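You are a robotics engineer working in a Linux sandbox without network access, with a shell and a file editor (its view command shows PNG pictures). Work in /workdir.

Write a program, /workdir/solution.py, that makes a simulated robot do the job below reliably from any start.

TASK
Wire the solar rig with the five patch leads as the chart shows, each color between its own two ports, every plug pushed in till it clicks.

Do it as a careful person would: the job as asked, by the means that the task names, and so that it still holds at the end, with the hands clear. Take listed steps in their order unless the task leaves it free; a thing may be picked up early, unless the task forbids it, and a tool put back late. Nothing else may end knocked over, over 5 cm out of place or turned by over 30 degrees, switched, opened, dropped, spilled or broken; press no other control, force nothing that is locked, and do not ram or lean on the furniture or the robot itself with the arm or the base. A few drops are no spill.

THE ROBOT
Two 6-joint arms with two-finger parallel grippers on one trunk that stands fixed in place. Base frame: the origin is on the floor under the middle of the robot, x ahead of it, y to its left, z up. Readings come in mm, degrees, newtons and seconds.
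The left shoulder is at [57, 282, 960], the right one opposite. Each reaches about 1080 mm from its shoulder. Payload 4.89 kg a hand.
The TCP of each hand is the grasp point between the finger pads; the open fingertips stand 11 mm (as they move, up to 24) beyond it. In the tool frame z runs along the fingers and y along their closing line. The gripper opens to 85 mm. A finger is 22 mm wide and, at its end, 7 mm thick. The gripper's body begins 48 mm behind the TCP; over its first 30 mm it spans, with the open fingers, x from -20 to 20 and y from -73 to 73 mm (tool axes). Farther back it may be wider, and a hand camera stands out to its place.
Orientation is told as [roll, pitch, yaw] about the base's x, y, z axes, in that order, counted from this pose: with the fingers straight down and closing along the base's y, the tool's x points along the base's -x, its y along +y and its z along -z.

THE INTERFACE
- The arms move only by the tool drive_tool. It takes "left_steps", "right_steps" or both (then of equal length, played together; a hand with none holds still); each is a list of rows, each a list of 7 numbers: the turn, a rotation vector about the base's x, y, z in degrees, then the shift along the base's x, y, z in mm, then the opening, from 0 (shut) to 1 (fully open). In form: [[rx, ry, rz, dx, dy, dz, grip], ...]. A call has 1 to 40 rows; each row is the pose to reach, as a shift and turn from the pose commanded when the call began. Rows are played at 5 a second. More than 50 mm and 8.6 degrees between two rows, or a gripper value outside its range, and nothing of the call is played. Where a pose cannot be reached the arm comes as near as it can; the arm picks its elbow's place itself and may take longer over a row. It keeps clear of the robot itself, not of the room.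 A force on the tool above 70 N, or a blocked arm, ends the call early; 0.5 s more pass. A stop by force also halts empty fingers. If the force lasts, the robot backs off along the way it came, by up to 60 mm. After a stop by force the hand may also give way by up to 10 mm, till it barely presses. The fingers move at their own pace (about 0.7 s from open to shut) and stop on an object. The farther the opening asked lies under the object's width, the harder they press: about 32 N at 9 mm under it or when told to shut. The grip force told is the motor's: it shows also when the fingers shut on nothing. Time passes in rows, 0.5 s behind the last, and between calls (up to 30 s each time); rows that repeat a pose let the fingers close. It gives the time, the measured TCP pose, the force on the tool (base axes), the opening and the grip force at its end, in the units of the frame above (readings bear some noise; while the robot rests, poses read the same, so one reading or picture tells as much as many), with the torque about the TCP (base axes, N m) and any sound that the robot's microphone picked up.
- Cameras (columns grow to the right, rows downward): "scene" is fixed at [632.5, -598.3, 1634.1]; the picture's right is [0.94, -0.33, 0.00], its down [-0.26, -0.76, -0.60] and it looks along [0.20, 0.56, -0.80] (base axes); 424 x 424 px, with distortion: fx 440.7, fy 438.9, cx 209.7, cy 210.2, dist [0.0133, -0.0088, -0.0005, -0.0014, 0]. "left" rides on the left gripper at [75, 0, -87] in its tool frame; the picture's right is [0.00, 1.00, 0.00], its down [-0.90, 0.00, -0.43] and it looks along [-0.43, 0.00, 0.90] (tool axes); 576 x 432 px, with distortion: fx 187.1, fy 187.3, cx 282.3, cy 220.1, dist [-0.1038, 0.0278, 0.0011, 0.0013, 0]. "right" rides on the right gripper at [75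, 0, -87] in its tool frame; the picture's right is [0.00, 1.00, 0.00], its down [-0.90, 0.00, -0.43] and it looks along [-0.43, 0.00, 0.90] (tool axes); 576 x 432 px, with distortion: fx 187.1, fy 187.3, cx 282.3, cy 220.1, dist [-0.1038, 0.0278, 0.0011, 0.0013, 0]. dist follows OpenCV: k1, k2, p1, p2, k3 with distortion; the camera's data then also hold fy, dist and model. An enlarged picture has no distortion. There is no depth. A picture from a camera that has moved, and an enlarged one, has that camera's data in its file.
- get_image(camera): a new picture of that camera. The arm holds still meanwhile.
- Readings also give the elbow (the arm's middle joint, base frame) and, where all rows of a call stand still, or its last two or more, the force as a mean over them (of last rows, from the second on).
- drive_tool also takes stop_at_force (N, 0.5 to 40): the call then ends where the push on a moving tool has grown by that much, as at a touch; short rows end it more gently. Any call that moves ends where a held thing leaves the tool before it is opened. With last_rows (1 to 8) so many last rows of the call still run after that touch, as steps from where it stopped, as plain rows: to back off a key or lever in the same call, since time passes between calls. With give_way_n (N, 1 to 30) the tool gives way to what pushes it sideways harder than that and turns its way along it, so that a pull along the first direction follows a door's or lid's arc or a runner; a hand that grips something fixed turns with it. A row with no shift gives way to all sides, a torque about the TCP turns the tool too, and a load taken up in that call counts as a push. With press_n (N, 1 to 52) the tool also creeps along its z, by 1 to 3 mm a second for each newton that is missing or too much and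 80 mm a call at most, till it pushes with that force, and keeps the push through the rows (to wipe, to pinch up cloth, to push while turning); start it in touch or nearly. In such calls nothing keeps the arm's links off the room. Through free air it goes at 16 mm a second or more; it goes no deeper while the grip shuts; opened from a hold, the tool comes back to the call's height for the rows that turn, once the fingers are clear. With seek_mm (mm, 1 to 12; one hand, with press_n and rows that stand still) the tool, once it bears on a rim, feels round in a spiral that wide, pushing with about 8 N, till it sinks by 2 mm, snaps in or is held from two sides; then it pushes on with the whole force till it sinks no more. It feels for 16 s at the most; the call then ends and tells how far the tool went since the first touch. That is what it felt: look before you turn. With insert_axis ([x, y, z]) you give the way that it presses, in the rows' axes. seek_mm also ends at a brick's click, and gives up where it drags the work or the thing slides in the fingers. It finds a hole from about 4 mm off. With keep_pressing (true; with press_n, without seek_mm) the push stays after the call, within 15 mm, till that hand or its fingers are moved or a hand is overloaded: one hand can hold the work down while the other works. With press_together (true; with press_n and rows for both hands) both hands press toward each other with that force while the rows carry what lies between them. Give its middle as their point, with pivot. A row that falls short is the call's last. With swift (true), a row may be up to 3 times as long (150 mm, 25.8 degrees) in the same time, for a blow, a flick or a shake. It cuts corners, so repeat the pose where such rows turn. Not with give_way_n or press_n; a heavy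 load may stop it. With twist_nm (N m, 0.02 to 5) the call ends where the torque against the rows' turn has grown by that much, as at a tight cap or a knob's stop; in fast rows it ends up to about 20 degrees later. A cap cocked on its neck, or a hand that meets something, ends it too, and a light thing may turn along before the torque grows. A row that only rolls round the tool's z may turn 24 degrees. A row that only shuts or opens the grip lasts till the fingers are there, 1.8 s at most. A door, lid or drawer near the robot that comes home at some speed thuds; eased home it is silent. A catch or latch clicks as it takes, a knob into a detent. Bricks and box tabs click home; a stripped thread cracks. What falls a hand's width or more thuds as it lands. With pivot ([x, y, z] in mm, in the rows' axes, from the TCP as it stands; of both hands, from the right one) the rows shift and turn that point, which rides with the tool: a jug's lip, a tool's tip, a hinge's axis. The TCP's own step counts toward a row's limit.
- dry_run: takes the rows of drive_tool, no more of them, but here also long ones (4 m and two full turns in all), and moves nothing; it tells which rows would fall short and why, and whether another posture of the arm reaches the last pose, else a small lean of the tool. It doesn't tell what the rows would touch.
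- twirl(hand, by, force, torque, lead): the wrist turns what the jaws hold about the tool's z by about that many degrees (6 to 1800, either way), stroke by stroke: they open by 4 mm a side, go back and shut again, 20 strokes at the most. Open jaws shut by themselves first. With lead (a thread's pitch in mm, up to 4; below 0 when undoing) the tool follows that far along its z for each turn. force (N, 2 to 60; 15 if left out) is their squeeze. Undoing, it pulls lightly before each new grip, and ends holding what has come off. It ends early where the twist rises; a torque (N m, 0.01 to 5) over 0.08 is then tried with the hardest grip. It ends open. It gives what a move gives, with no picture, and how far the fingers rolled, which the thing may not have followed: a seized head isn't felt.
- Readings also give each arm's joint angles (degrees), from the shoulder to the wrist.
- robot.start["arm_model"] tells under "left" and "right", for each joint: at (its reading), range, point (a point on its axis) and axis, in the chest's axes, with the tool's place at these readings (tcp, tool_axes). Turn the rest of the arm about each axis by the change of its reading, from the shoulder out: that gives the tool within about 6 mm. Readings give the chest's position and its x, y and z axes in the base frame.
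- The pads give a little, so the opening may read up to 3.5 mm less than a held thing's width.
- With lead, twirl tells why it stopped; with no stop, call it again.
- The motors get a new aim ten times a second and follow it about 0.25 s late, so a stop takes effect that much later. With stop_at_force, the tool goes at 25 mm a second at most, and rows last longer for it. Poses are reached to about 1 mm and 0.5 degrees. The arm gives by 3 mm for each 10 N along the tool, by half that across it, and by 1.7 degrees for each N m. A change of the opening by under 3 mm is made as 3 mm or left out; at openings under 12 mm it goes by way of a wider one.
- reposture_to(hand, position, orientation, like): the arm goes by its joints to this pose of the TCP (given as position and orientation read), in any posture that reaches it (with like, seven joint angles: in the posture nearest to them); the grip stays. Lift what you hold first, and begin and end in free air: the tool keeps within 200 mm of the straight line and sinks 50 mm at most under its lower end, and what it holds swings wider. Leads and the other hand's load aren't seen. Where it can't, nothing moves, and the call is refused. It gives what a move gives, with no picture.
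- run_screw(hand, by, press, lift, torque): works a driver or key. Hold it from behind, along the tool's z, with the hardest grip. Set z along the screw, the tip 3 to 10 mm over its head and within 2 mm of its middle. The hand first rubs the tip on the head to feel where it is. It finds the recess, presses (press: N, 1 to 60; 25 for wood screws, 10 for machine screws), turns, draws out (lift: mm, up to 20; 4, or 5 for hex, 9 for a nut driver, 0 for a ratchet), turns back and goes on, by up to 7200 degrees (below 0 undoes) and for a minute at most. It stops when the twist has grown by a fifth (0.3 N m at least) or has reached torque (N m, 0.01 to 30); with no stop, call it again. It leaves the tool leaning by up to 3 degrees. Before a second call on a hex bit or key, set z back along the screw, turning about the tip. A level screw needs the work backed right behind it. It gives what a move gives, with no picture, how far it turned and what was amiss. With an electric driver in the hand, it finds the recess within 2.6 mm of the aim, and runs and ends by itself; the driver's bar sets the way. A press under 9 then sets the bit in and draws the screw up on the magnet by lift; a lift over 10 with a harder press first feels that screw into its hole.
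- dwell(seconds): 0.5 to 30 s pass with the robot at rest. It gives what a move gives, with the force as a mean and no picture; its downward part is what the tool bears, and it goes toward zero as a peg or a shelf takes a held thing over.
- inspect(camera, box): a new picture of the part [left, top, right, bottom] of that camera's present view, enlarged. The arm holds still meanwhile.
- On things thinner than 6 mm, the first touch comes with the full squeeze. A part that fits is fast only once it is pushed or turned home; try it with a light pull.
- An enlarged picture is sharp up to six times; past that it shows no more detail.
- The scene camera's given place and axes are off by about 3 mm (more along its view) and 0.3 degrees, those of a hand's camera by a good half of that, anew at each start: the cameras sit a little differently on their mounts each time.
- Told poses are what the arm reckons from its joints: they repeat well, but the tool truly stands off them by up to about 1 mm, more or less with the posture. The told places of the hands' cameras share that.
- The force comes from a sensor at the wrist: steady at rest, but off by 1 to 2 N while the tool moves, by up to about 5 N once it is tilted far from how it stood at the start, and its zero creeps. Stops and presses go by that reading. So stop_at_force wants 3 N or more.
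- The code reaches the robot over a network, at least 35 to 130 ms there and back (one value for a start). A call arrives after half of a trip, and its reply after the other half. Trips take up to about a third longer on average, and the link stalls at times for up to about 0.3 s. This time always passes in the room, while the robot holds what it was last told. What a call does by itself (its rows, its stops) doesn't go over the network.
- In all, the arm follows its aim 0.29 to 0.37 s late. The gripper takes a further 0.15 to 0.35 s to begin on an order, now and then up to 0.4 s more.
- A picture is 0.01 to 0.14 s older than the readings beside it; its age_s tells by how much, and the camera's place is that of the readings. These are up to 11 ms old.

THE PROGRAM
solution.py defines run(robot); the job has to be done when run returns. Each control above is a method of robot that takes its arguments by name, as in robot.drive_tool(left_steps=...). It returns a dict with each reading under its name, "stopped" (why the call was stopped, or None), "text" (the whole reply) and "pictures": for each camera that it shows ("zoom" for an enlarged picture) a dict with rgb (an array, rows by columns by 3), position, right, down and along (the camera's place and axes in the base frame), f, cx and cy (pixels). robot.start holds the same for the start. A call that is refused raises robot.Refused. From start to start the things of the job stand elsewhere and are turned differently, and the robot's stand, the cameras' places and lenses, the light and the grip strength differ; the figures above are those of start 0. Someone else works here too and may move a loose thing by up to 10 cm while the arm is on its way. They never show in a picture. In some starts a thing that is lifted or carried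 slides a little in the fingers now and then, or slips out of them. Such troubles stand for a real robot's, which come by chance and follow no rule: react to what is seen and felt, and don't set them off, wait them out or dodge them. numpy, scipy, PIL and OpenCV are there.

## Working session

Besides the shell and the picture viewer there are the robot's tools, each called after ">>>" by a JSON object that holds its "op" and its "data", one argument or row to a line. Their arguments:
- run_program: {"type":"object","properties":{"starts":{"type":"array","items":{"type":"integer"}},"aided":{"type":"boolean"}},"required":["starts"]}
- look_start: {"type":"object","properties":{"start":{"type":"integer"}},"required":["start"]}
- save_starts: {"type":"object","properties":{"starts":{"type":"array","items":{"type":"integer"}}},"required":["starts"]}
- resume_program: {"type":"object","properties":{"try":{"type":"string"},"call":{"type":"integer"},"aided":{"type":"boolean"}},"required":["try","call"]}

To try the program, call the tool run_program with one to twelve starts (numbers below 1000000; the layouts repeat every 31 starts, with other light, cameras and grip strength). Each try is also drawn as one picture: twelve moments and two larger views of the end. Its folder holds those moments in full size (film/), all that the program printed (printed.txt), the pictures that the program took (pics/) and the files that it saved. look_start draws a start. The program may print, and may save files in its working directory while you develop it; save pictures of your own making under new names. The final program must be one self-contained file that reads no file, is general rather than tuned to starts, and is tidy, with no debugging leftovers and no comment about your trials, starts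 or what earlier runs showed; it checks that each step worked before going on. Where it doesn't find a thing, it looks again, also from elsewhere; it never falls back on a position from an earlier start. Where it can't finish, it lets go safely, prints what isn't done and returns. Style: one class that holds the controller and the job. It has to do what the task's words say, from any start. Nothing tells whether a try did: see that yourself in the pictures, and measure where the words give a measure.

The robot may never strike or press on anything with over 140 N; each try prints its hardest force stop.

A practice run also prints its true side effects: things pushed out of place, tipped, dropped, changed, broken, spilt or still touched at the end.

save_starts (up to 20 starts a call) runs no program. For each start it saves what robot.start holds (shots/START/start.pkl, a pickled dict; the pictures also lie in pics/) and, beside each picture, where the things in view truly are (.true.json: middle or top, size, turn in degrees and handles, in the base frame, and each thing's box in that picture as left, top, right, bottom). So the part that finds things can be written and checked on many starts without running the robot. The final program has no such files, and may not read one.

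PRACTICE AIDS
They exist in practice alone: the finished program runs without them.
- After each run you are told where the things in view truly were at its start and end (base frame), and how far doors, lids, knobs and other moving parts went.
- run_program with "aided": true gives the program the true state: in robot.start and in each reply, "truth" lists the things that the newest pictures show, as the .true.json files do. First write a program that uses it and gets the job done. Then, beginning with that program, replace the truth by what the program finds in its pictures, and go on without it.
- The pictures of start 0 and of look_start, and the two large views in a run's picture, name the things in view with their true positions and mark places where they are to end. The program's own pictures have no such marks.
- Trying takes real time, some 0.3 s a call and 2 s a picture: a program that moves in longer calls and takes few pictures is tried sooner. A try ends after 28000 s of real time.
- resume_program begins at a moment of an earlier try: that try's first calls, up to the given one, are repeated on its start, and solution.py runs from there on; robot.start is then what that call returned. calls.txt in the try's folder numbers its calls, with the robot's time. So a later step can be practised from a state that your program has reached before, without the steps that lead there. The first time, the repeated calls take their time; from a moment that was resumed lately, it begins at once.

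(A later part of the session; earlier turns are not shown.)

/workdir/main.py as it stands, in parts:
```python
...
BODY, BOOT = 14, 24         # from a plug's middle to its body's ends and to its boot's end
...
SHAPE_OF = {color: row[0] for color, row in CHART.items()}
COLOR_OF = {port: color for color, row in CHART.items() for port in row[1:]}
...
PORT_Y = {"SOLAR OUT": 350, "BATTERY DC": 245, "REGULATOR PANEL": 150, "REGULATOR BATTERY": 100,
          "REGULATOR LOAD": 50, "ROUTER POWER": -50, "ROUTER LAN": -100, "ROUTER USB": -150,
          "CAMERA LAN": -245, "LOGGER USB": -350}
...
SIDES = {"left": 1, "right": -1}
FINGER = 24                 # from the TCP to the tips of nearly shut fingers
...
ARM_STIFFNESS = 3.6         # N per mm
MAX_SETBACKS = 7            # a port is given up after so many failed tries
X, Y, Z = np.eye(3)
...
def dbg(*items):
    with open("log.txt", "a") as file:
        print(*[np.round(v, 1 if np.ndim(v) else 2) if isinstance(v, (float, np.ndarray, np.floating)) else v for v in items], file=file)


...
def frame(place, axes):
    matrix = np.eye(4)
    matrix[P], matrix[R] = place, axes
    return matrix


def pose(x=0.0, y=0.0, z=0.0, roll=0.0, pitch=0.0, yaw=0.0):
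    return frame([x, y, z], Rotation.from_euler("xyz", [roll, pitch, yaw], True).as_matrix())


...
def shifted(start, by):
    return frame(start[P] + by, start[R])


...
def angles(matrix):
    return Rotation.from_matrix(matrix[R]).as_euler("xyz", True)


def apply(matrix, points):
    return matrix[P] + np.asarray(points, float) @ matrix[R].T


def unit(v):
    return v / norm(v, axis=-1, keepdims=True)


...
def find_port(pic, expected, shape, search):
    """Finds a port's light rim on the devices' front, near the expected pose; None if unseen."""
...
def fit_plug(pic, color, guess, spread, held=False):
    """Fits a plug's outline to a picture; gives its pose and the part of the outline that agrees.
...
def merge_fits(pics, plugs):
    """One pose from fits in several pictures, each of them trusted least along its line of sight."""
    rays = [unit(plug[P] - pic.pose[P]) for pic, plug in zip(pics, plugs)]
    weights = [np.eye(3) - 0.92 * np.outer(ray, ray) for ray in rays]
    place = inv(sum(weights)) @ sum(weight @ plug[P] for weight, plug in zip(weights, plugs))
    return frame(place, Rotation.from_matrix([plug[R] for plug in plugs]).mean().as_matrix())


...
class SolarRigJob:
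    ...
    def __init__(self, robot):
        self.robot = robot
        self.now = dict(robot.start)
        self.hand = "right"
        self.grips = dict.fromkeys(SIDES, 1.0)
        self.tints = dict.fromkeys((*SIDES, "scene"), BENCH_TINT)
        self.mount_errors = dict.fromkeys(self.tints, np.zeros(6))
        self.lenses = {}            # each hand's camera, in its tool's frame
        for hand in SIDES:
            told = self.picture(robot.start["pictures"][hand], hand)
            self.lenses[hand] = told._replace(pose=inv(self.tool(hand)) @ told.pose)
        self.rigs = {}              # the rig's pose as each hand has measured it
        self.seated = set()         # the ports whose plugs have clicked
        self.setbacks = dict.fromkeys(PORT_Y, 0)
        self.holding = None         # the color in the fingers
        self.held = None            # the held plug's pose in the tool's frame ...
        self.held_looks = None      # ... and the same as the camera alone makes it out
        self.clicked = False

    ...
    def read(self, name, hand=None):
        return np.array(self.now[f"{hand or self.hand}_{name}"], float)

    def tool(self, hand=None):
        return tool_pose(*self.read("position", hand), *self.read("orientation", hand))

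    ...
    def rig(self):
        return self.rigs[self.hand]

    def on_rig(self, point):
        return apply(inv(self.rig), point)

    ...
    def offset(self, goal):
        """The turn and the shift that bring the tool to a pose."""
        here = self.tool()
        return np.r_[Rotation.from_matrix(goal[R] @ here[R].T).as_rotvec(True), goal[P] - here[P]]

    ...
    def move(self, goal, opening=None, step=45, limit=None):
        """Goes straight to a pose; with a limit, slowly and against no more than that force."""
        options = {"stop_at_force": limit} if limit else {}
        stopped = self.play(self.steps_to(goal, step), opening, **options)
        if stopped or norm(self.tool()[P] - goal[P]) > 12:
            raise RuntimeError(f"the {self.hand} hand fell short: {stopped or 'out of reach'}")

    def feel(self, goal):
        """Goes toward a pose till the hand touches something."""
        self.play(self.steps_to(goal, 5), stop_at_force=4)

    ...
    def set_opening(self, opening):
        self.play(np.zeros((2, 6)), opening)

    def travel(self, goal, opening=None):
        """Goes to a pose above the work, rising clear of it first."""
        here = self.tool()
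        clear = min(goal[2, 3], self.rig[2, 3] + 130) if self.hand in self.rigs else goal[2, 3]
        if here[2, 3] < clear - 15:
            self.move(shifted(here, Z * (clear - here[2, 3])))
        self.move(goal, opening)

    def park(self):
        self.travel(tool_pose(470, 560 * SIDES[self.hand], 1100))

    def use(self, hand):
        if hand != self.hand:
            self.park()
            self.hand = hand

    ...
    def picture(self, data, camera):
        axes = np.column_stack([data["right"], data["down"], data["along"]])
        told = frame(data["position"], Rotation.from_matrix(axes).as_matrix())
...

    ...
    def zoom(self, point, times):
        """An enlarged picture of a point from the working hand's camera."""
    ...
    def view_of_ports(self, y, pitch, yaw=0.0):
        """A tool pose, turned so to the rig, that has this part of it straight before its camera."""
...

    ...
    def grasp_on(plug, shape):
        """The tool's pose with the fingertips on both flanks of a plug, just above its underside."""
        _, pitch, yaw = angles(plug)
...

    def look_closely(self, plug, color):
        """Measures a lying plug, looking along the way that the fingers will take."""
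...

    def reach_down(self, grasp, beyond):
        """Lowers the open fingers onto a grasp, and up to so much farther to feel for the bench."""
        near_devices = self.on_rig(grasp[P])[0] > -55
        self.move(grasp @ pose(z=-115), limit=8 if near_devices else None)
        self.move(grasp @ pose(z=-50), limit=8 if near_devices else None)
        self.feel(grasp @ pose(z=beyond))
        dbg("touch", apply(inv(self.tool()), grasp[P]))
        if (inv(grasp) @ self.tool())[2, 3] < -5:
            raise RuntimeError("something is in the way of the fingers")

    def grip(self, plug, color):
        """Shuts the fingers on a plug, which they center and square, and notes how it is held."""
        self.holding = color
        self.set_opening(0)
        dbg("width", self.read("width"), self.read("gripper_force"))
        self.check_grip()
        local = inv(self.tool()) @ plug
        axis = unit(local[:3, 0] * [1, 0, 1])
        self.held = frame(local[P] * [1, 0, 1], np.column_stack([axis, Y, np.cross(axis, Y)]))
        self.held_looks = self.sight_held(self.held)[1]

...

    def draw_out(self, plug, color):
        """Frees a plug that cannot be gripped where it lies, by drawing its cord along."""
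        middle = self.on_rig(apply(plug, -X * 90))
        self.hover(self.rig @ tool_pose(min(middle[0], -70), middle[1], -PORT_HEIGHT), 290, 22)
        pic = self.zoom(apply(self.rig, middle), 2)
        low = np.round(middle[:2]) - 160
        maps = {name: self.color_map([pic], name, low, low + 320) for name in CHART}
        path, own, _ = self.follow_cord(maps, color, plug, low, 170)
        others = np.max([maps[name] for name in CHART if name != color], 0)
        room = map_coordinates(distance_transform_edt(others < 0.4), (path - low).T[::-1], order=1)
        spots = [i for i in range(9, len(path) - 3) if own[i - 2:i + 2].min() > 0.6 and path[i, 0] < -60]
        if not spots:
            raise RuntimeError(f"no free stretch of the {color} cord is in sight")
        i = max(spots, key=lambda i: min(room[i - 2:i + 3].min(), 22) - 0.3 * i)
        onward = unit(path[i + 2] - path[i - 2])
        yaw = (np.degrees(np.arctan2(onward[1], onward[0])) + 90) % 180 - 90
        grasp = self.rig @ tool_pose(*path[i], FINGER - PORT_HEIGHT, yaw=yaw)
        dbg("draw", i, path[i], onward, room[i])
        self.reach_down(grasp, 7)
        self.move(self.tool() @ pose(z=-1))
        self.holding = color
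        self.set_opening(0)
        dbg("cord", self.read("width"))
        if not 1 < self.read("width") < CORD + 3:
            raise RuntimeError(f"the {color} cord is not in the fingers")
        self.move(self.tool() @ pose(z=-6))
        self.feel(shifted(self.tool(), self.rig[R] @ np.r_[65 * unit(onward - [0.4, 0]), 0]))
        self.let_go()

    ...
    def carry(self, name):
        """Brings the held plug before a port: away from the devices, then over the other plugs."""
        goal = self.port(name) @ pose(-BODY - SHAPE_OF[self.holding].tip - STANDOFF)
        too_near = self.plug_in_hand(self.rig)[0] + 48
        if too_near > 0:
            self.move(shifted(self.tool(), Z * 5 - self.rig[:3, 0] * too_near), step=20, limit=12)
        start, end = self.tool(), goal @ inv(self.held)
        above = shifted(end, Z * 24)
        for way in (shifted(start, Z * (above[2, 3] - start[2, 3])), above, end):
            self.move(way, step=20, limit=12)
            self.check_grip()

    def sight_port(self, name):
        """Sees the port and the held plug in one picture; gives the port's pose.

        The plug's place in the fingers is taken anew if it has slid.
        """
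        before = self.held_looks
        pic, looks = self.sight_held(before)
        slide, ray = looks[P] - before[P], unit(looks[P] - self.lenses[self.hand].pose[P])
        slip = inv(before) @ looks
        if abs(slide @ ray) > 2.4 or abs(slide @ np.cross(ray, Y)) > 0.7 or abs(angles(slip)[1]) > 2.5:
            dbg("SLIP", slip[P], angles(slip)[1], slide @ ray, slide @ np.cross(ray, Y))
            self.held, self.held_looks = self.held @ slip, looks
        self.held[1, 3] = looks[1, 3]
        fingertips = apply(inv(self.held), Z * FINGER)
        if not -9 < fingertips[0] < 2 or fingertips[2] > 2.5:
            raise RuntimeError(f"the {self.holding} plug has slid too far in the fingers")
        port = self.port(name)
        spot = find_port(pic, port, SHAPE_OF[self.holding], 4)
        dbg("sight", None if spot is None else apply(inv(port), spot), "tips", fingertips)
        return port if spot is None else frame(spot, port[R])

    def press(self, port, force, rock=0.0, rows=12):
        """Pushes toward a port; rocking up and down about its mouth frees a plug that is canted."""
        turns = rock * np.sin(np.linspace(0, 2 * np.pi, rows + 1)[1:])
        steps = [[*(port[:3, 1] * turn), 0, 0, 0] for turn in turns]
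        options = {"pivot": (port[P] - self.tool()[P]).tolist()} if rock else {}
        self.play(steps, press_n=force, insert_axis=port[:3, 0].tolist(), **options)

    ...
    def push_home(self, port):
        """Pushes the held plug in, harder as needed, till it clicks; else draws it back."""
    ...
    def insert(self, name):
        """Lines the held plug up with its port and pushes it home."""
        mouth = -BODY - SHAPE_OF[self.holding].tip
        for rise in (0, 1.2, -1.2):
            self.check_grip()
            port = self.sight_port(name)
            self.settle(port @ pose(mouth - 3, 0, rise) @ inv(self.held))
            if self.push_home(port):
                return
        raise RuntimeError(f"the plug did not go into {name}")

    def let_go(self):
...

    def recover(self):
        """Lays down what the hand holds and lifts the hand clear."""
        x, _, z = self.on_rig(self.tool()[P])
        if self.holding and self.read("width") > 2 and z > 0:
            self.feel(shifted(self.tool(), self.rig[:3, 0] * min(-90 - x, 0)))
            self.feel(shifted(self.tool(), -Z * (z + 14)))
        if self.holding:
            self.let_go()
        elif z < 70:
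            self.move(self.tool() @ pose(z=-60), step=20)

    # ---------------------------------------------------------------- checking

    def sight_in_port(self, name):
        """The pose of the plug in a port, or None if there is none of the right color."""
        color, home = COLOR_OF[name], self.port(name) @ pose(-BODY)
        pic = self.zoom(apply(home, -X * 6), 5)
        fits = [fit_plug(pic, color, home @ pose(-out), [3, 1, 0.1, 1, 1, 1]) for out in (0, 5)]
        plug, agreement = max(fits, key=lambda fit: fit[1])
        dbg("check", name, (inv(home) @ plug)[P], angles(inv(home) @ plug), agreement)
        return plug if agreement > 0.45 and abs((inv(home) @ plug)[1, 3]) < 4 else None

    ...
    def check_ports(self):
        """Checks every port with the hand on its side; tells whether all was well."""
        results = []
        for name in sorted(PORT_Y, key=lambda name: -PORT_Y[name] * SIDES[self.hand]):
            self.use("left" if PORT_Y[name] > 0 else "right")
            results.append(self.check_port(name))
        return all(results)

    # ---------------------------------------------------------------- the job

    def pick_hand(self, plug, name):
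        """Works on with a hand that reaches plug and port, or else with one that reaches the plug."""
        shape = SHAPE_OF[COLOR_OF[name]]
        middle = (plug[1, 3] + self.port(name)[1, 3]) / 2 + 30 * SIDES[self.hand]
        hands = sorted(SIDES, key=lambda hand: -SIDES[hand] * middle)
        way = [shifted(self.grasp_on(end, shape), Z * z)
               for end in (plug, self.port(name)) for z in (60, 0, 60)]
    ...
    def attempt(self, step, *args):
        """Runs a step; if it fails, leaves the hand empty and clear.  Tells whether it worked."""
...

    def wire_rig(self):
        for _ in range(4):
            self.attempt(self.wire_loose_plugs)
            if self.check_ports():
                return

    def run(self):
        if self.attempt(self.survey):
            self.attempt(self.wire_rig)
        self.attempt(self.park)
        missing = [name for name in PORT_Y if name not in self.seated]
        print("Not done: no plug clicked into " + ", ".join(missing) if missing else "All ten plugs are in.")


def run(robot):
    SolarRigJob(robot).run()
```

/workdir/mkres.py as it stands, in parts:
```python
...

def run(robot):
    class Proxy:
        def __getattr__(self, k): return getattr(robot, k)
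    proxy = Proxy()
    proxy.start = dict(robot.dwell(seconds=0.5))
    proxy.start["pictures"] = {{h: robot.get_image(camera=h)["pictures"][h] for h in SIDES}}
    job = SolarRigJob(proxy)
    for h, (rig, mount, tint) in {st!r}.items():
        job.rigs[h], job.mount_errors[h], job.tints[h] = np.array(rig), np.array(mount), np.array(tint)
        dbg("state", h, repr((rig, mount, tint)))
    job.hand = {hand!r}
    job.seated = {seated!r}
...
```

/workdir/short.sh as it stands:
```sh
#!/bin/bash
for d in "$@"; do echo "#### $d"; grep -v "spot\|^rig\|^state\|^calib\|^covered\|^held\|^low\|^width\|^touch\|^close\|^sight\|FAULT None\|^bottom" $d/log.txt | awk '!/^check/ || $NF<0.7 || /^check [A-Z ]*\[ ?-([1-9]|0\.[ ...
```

View /workdir/v/s11.png

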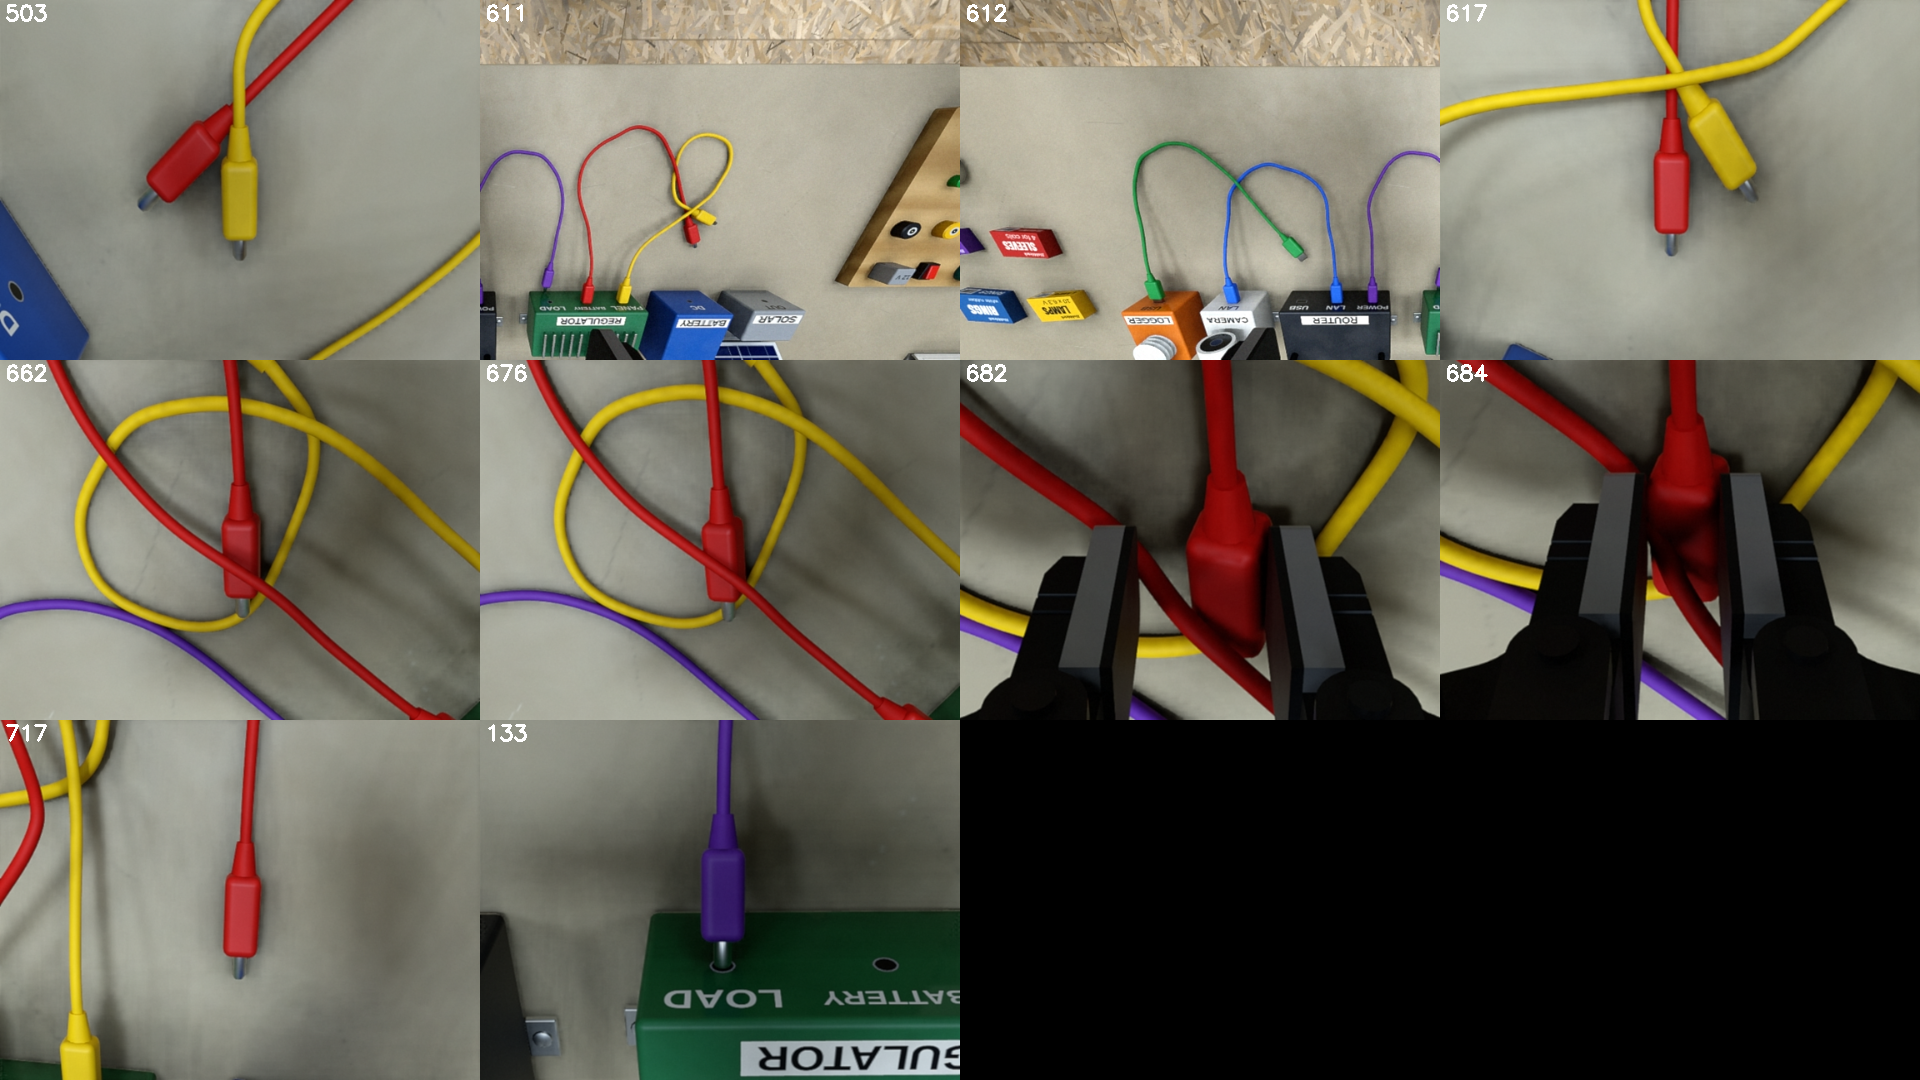

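```bash
cd /workdir && cp main.py main_v4.py && python3 - <<'EOF'
s=open('main.py').read()
def rep(a,b):
    global s
    assert s.count(a)==1,(s.count(a),a)
    s=s.replace(a,b)
def between(a,b,new):
    global s
    i=s.index(a); j=s.index(b,i)
    s=s[:i]+new+s[j:]
between('    def travel(self, goal, opening=None):','    def park(self):','''    def rise(self):
        """Lifts the hand off the work; it slants so that a cord caught on it goes slack."""
        x, _, z = self.on_rig(self.tool()[P])
        if z < 70:
            self.move(self.tool() @ pose(z=-20), step=20, limit=GENTLE)
            way = self.rig[R] @ [np.clip(-60 - x, -15, 80), 0, 90 - z]
            self.move(shifted(self.tool(), way), step=20, limit=GENTLE)

    def travel(self, goal, opening=None):
        """Goes to a pose above the work."""
        if self.hand in self.rigs:
            self.rise()
        self.move(goal, opening)

''')
s=s.replace('limit=12','limit=GENTLE')
rep('''MAX_SETBACKS = 7            #''','''GENTLE = 12                 # the most that a cord is pulled with
MAX_SETBACKS = 10           #''')
between('    def reach_down(self, grasp, beyond):','    def draw_out(self, plug, color):','''    def reach_down(self, grasp, beyond=7):
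        """Lowers the open fingers onto a grasp, feeling on for the bench; False if they are blocked."""
        near_devices = self.on_rig(grasp[P])[0] > -55
        self.move(grasp @ pose(z=-115), limit=8 if near_devices else None)
        self.move(grasp @ pose(z=-50), limit=8 if near_devices else None)
        self.feel(grasp @ pose(z=beyond))
        dbg("touch", apply(inv(self.tool()), grasp[P]))
        if (inv(grasp) @ self.tool())[2, 3] < -5:
            return False
        self.move(self.tool() @ pose(z=-1.5))
        return True

    def slide_onto(self, plug, grasp):
        """Slides the open fingers onto a plug from its tip, shoving aside what lies beside it."""
        ahead = unit(plug[:3, 0] * [1, 1, 0]) * 44
        if self.on_rig(plug[P] + ahead)[0] > -18:
            return False
        dbg("SLIDE")
        self.move(grasp @ pose(z=-60), step=20, limit=GENTLE)
        if not self.reach_down(shifted(grasp, ahead)):
            return False
        goal = shifted(self.tool(), -ahead)
        self.feel(goal)
        return norm(self.offset(goal)) < 3

    def grip(self, plug, color):
        """Shuts the fingers on a plug, which they center and square, and notes how it is held."""
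        self.holding = color
        self.set_opening(0)
        dbg("width", self.read("width"), self.read("gripper_force"))
        local = inv(self.tool()) @ plug
        axis = unit(local[:3, 0] * [1, 0, 1])
        self.held = frame(local[P] * [1, 0, 1], np.column_stack([axis, Y, np.cross(axis, Y)]))
        self.held_looks = self.held.copy()
        self.sight_held()

    def check_grip(self):
        if abs(self.read("width") - SHAPE_OF[self.holding].width) > 1.5:
            raise RuntimeError(f"the {self.holding} plug is not held by its flanks")

    def sight_held(self):
        """Sees the held plug and takes its place anew if it has slid; gives the picture."""
        self.check_grip()
        before = self.tool() @ self.held_looks
        pic = self.zoom(apply(before, X * 6), 5)
        plug, agreement = fit_plug(pic, self.holding, before, [3, 1, 3, 0.5, 6, 1], held=True)
        dbg("held", (inv(before) @ plug)[P], angles(inv(before) @ plug)[1], agreement)
        if agreement < 0.4:
            raise RuntimeError(f"the {self.holding} plug is not held straight")
        slip, ray = inv(before) @ plug, unit(-apply(inv(before), pic.pose[P]))
        along, across = slip[P] @ ray, slip[P] @ np.cross(ray, Y)
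        if abs(along) > 2.4 or abs(across) > 0.7 or abs(angles(slip)[1]) > 2.5:
            dbg("SLIP", slip[P], angles(slip)[1], along, across)
            self.held = self.held @ slip
        self.held_looks = inv(self.tool()) @ plug
        self.held[1, 3] = self.held_looks[1, 3]
        fingertips = apply(inv(self.held), Z * FINGER)
        dbg("tips", fingertips)
        if not -9 < fingertips[0] < 2 or fingertips[2] > 2.5:
            raise RuntimeError(f"the {self.holding} plug has slid too far in the fingers")
        return pic

    def take(self, plug, color):
        """Picks out a lying plug and grips it."""
        plug, above = self.look_closely(plug, color)
        grasp = self.grasp_on(plug, SHAPE_OF[color])
        if not self.reach_down(grasp) and not self.slide_onto(plug, grasp):
            raise RuntimeError(f"there is no room for the fingers at the {color} plug")
        near = self.zoom(apply(plug, -X * 5), 5)
        again, agreement = fit_plug(near, color, plug, [3, 3, 3, 4, 3, 5])
        dbg("low", (inv(plug) @ again)[P], angles(again), agreement)
        if agreement < 0.4:
            raise RuntimeError(f"the {color} plug is not between the fingers")
        self.grip(merge_fits([above, near], [plug, again]), color)

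''')
rep('''        self.reach_down(grasp, 7)
        self.move(self.tool() @ pose(z=-1))
''','''        if not self.reach_down(grasp):
            raise RuntimeError(f"there is no room for the fingers at the {color} cord")
''')
between('    def sight_port(self, name):','    def press(self','''    def sight_port(self, name):
        """Sees the port and the held plug in one picture; gives the port's pose."""
        port = self.port(name)
        spot = find_port(self.sight_held(), port, SHAPE_OF[self.holding], 4)
        dbg("sight", None if spot is None else apply(inv(port), spot))
        return port if spot is None else frame(spot, port[R])

''')
rep('''            self.check_grip()
            port = self.sight_port(name)
''','''            port = self.sight_port(name)
''')
rep('''        self.holding = None
        self.move(self.tool() @ pose(z=-60), step=20)
''','''        self.holding = None
        self.rise()
''')
rep('''        elif z < 70:
            self.move(self.tool() @ pose(z=-60), step=20)
''','''        self.rise()
''')
between('    def sight_in_port(self, name):','    # ---------------------------------------------------------------- the job','''    def gap_at(self, name):
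        """How far a port's plug sticks out; None if there is none of the right color in it."""
        self.use("left" if PORT_Y[name] > 0 else "right")
        self.travel(self.view_of_ports(PORT_Y[name], -8), 85)
        color, home = COLOR_OF[name], self.port(name) @ pose(-BODY)
        pic = self.zoom(apply(home, -X * 6), 5)
        fits = [fit_plug(pic, color, home @ pose(-out), [3, 1, 0.1, 1, 1, 1]) for out in (0, 5)]
        plug, agreement = max(fits, key=lambda fit: fit[1])
        dbg("check", name, (inv(home) @ plug)[P], angles(inv(home) @ plug), agreement)
        x, y, _ = apply(inv(home), plug[P])
        return -x if agreement > 0.45 and abs(y) < 4 else None

    def reseat(self, name, gap):
        """Grips a plug that sticks out of its port and pushes it home."""
        color, plug = COLOR_OF[name], self.port(name) @ pose(-BODY - gap)
        self.set_opening(SHAPE_OF[color].width + 10)
        if not self.reach_down(self.grasp_on(plug @ pose(-1), SHAPE_OF[color]), beyond=1.5):
            raise RuntimeError(f"there is no room for the fingers at {name}")
        self.grip(plug, color)
        if not self.push_home(self.port(name)):
            self.insert(name)
        self.seated.add(name)
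        self.let_go()

    def check_port(self, name):
        """Looks whether a port's plug is in, and pushes it home if it sticks out."""
        gap = self.gap_at(name)
        if gap is None or gap > 1.2:
            dbg("NOT IN", name, gap)
            self.seated.discard(name)
        if gap is not None and name not in self.seated:
            self.reseat(name, gap)

''')
between('    def wire_rig(self):','def run(robot):','''    def wire_rig(self):
        for _ in range(4):
            self.attempt(self.wire_loose_plugs)
            for name in sorted(PORT_Y, key=lambda name: -PORT_Y[name] * SIDES[self.hand]):
                self.attempt(self.check_port, name)
            if len(self.seated) == len(PORT_Y):
                return

    def run(self):
        if self.attempt(self.survey):
            self.wire_rig()
        self.attempt(self.park)
        missing = [name for name in PORT_Y if name not in self.seated]
        print("Not done: no plug clicked into " + ", ".join(missing) if missing else "All ten plugs are in.")


''')
open('main.py','w').write(s)
EOF
sed -i 's/\\|^sight/\\|^sight\\|^tips/' short.sh
python3 mkres.py runs/017_start11 597.4 right '
job.seated |= {"SOLAR OUT", "CAMERA LAN"}
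job.wire_rig()
job.park()
print(len(job.seated))
'
```

```text
call ['395', '594.7', 's', 'drive_tool'] seated {'BATTERY DC', 'REGULATOR BATTERY', 'LOGGER USB', 'REGULATOR LOAD', 'ROUTER USB', 'REGULATOR PANEL'}
```

>>> {"op": "resume_program", "data": {
  "try": "runs/017_start11",
  "call": 395
}}

```text
start 11: the program ran to its end; ended at 997 s after 263 calls; force stops 0; side effects: none; picture: runs/021_start11/film.png
truly, at the start (base frame, mm): yellow patch lead middle [595.0, 151.0, 743.0]; yellow patch plug middle [656.0, 257.0, 746.0], turned -57.0 degrees; yellow patch plug middle [717.0, 161.0, 746.0], turned -57.0 degrees; red patch lead middle [629.0, 4.0, 744.0]; red patch plug middle [719.0, 84.0, 746.0], turned -75.0 degrees; red patch plug middle [748.0, -26.0, 746.0], turned -78.0 degrees; purple patch lead middle [678.0, -91.0, 744.0]; purple patch plug middle [724.0, 23.0, 746.0], turned -51.0 degrees; purple patch plug middle [792.0, -62.0, 746.0], turned -46.0 degrees; blue patch lead middle [714.0, -184.0, 744.0]; blue patch plug middle [809.0, -105.0, 747.0], turned -78.0 degrees; blue patch plug middle [834.0, -217.0, 746.0], turned -78.0 degrees; green patch lead middle [684.0, -271.0, 744.0]; green patch plug middle [761.0, -175.0, 745.0], turned -66.0 degrees; green patch plug middle [804.0, -281.0, 745.0], turned -66.0 degrees; brass panel nut middle [534.0, 484.0, 765.0], turned -78.0 degrees
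truly, at the end (base frame, mm): yellow patch lead middle [688.0, 230.0, 757.0]; yellow patch plug middle [765.0, 348.0, 775.0], turned -78.0 degrees; yellow patch plug middle [805.0, 152.0, 776.0], turned -79.0 degrees; red patch lead middle [698.0, 153.0, 758.0]; red patch plug middle [786.0, 245.0, 776.0], turned -78.0 degrees; red patch plug middle [815.0, 103.0, 776.0], turned -78.0 degrees; purple patch lead middle [745.0, -43.0, 759.0]; purple patch plug middle [825.0, 54.0, 776.0], turned -78.0 degrees; purple patch plug middle [845.0, -44.0, 776.0], turned -78.0 degrees; blue patch lead middle [767.0, -175.0, 756.0]; blue patch plug middle [857.0, -92.0, 775.0], turned -79.0 degrees; blue patch plug middle [887.0, -235.0, 776.0], turned -78.0 degrees; green patch lead middle [788.0, -260.0, 759.0]; green patch plug middle [865.0, -142.0, 776.0], turned -77.0 degrees; green patch plug middle [906.0, -338.0, 776.0], turned -79.0 degrees; brass panel nut middle [522.0, 543.0, 765.0], turned -78.0 degrees
Setback: there is no room for the fingers at the blue plug
Setback: there is no room for the fingers at the blue plug
Setback: the blue plug is not where it was seen
Setback: the blue plug is not where it was seen
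10
```

```bash
cd /workdir && grep -v "spot\|^state" runs/021_*/log.txt | cut -c1-100 | head -70
```

```text
covered [('ROUTER POWER', 1.4), ('ROUTER LAN', 0.7)]
== ROUTER LAN right 598.3
close [808.6 -96.7 749.7] [ 0.1 -1.1  2.2] 0.98
touch [-0.1  0.7  7.6]
HITCH 609.9 there is no room for the fingers at the blue plug
check ROUTER LAN [0. 0. 0.] [ 0.  0. -0.] 0.0
NOT IN ROUTER LAN None
covered [('ROUTER POWER', 1.5), ('ROUTER LAN', 0.7)]
== ROUTER LAN right 619.4
close [809.4 -95.6 750.5] [ 0.4 -0.8  3.9] 0.98
touch [-0.3 -0.1  6.8]
HITCH 629.3 there is no room for the fingers at the blue plug
check ROUTER LAN [0. 0. 0.] [ 0.  0. -0.] 0.0
NOT IN ROUTER LAN None
covered [('ROUTER POWER', 1.5), ('ROUTER LAN', 0.7)]
draw 30 [-196.1 -113.8] [-0.4 -0.9] 35.31
touch [ 0.  -0.  -1.7]
cord 2.8
covered [('ROUTER POWER', 1.6), ('ROUTER LAN', 1.2)]
== ROUTER POWER right 669.3
close [782.9 -94.5 749.2] [-0.5  0.4 33.1] 0.94
touch [ 0.1 -0.3  9.5]
SLIDE
touch [-0.1  0.1 -3.7]
low [-1.3 -4.  -0.5] [-0.7  0.  28.4] 1.0
width 13.2 40.8
held [-0.2 -0.2  0.5] -0.52 0.96
tips [-0.3  0.2 -4. ]
held [ 0.5 -0.7  0. ] -0.75 0.93
tips [-0.3  0.9 -4. ]
sight [ 0.  -0.3  0.8]
   heard/stopped 710.9 snap None
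press 21 True 11.69 [ 0.1 -0.9] [-21.6  -1.2   1. ] 12.8
bottom 1.65
covered [('ROUTER LAN', 0.8)]
== ROUTER LAN right 722.4
close [830.6 -55.8 747.1] [ 6.2 -0.9 11.2] 0.46
HITCH 726.2 the blue plug is not where it was seen
check ROUTER LAN [0. 0. 0.] [ 0.  0. -0.] 0.0
NOT IN ROUTER LAN None
covered [('ROUTER LAN', 0.8)]
== ROUTER LAN right 729.5
close [830.4 -55.1 747. ] [ 2.1  0.1 12.9] 0.44
HITCH 733.3 the blue plug is not where it was seen
check ROUTER LAN [0. 0. 0.] [ 0.  0. -0.] 0.0
NOT IN ROUTER LAN None
covered [('ROUTER LAN', 0.8)]
draw 30 [-167.2  -97.9] [-0.6 -0.8] 34.68
touch [-0.1 -0.2 -1.7]
cord 2.8
covered [('ROUTER LAN', 1.4)]
== ROUTER LAN right 766.8
close [787.4 -84.5 751. ] [ 9.3  1.3 12. ] 0.98
touch [ 1.  -0.2 -2.3]
low [ 2.7  3.3 -1.9] [ 0.5  0.6 12.5] 0.81
width 15.2 40.9
held [ 2.5 -0.4 -1.3] -0.19 0.98
SLIP [ 2.5 -0.4 -1.3] -0.19 2.72 0.75
tips [-4.   0.4 -3. ]
held [ 1.  -0.3 -0.7] -0.38 0.98
tips [-4.   0.7 -3. ]
sight [0.  0.1 0.6]
   heard/stopped 791.0 snap None
press 21 True 12.55 [ 0.5 -0.4] [-18.1  -0.3   3.5] 14.8
bottom -0.43
check LOGGER USB [ 0.4 -0.2 -0. ] [-0.   1.   0.3] 0.8
check CAMERA LAN [-5.1  2.  -0. ] [ 0.4  0.2 -2.8] 1.0
NOT IN CAMERA LAN 5.13
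touch [ 0.3  0.6 -1.3]
width 14.8 40.8
```

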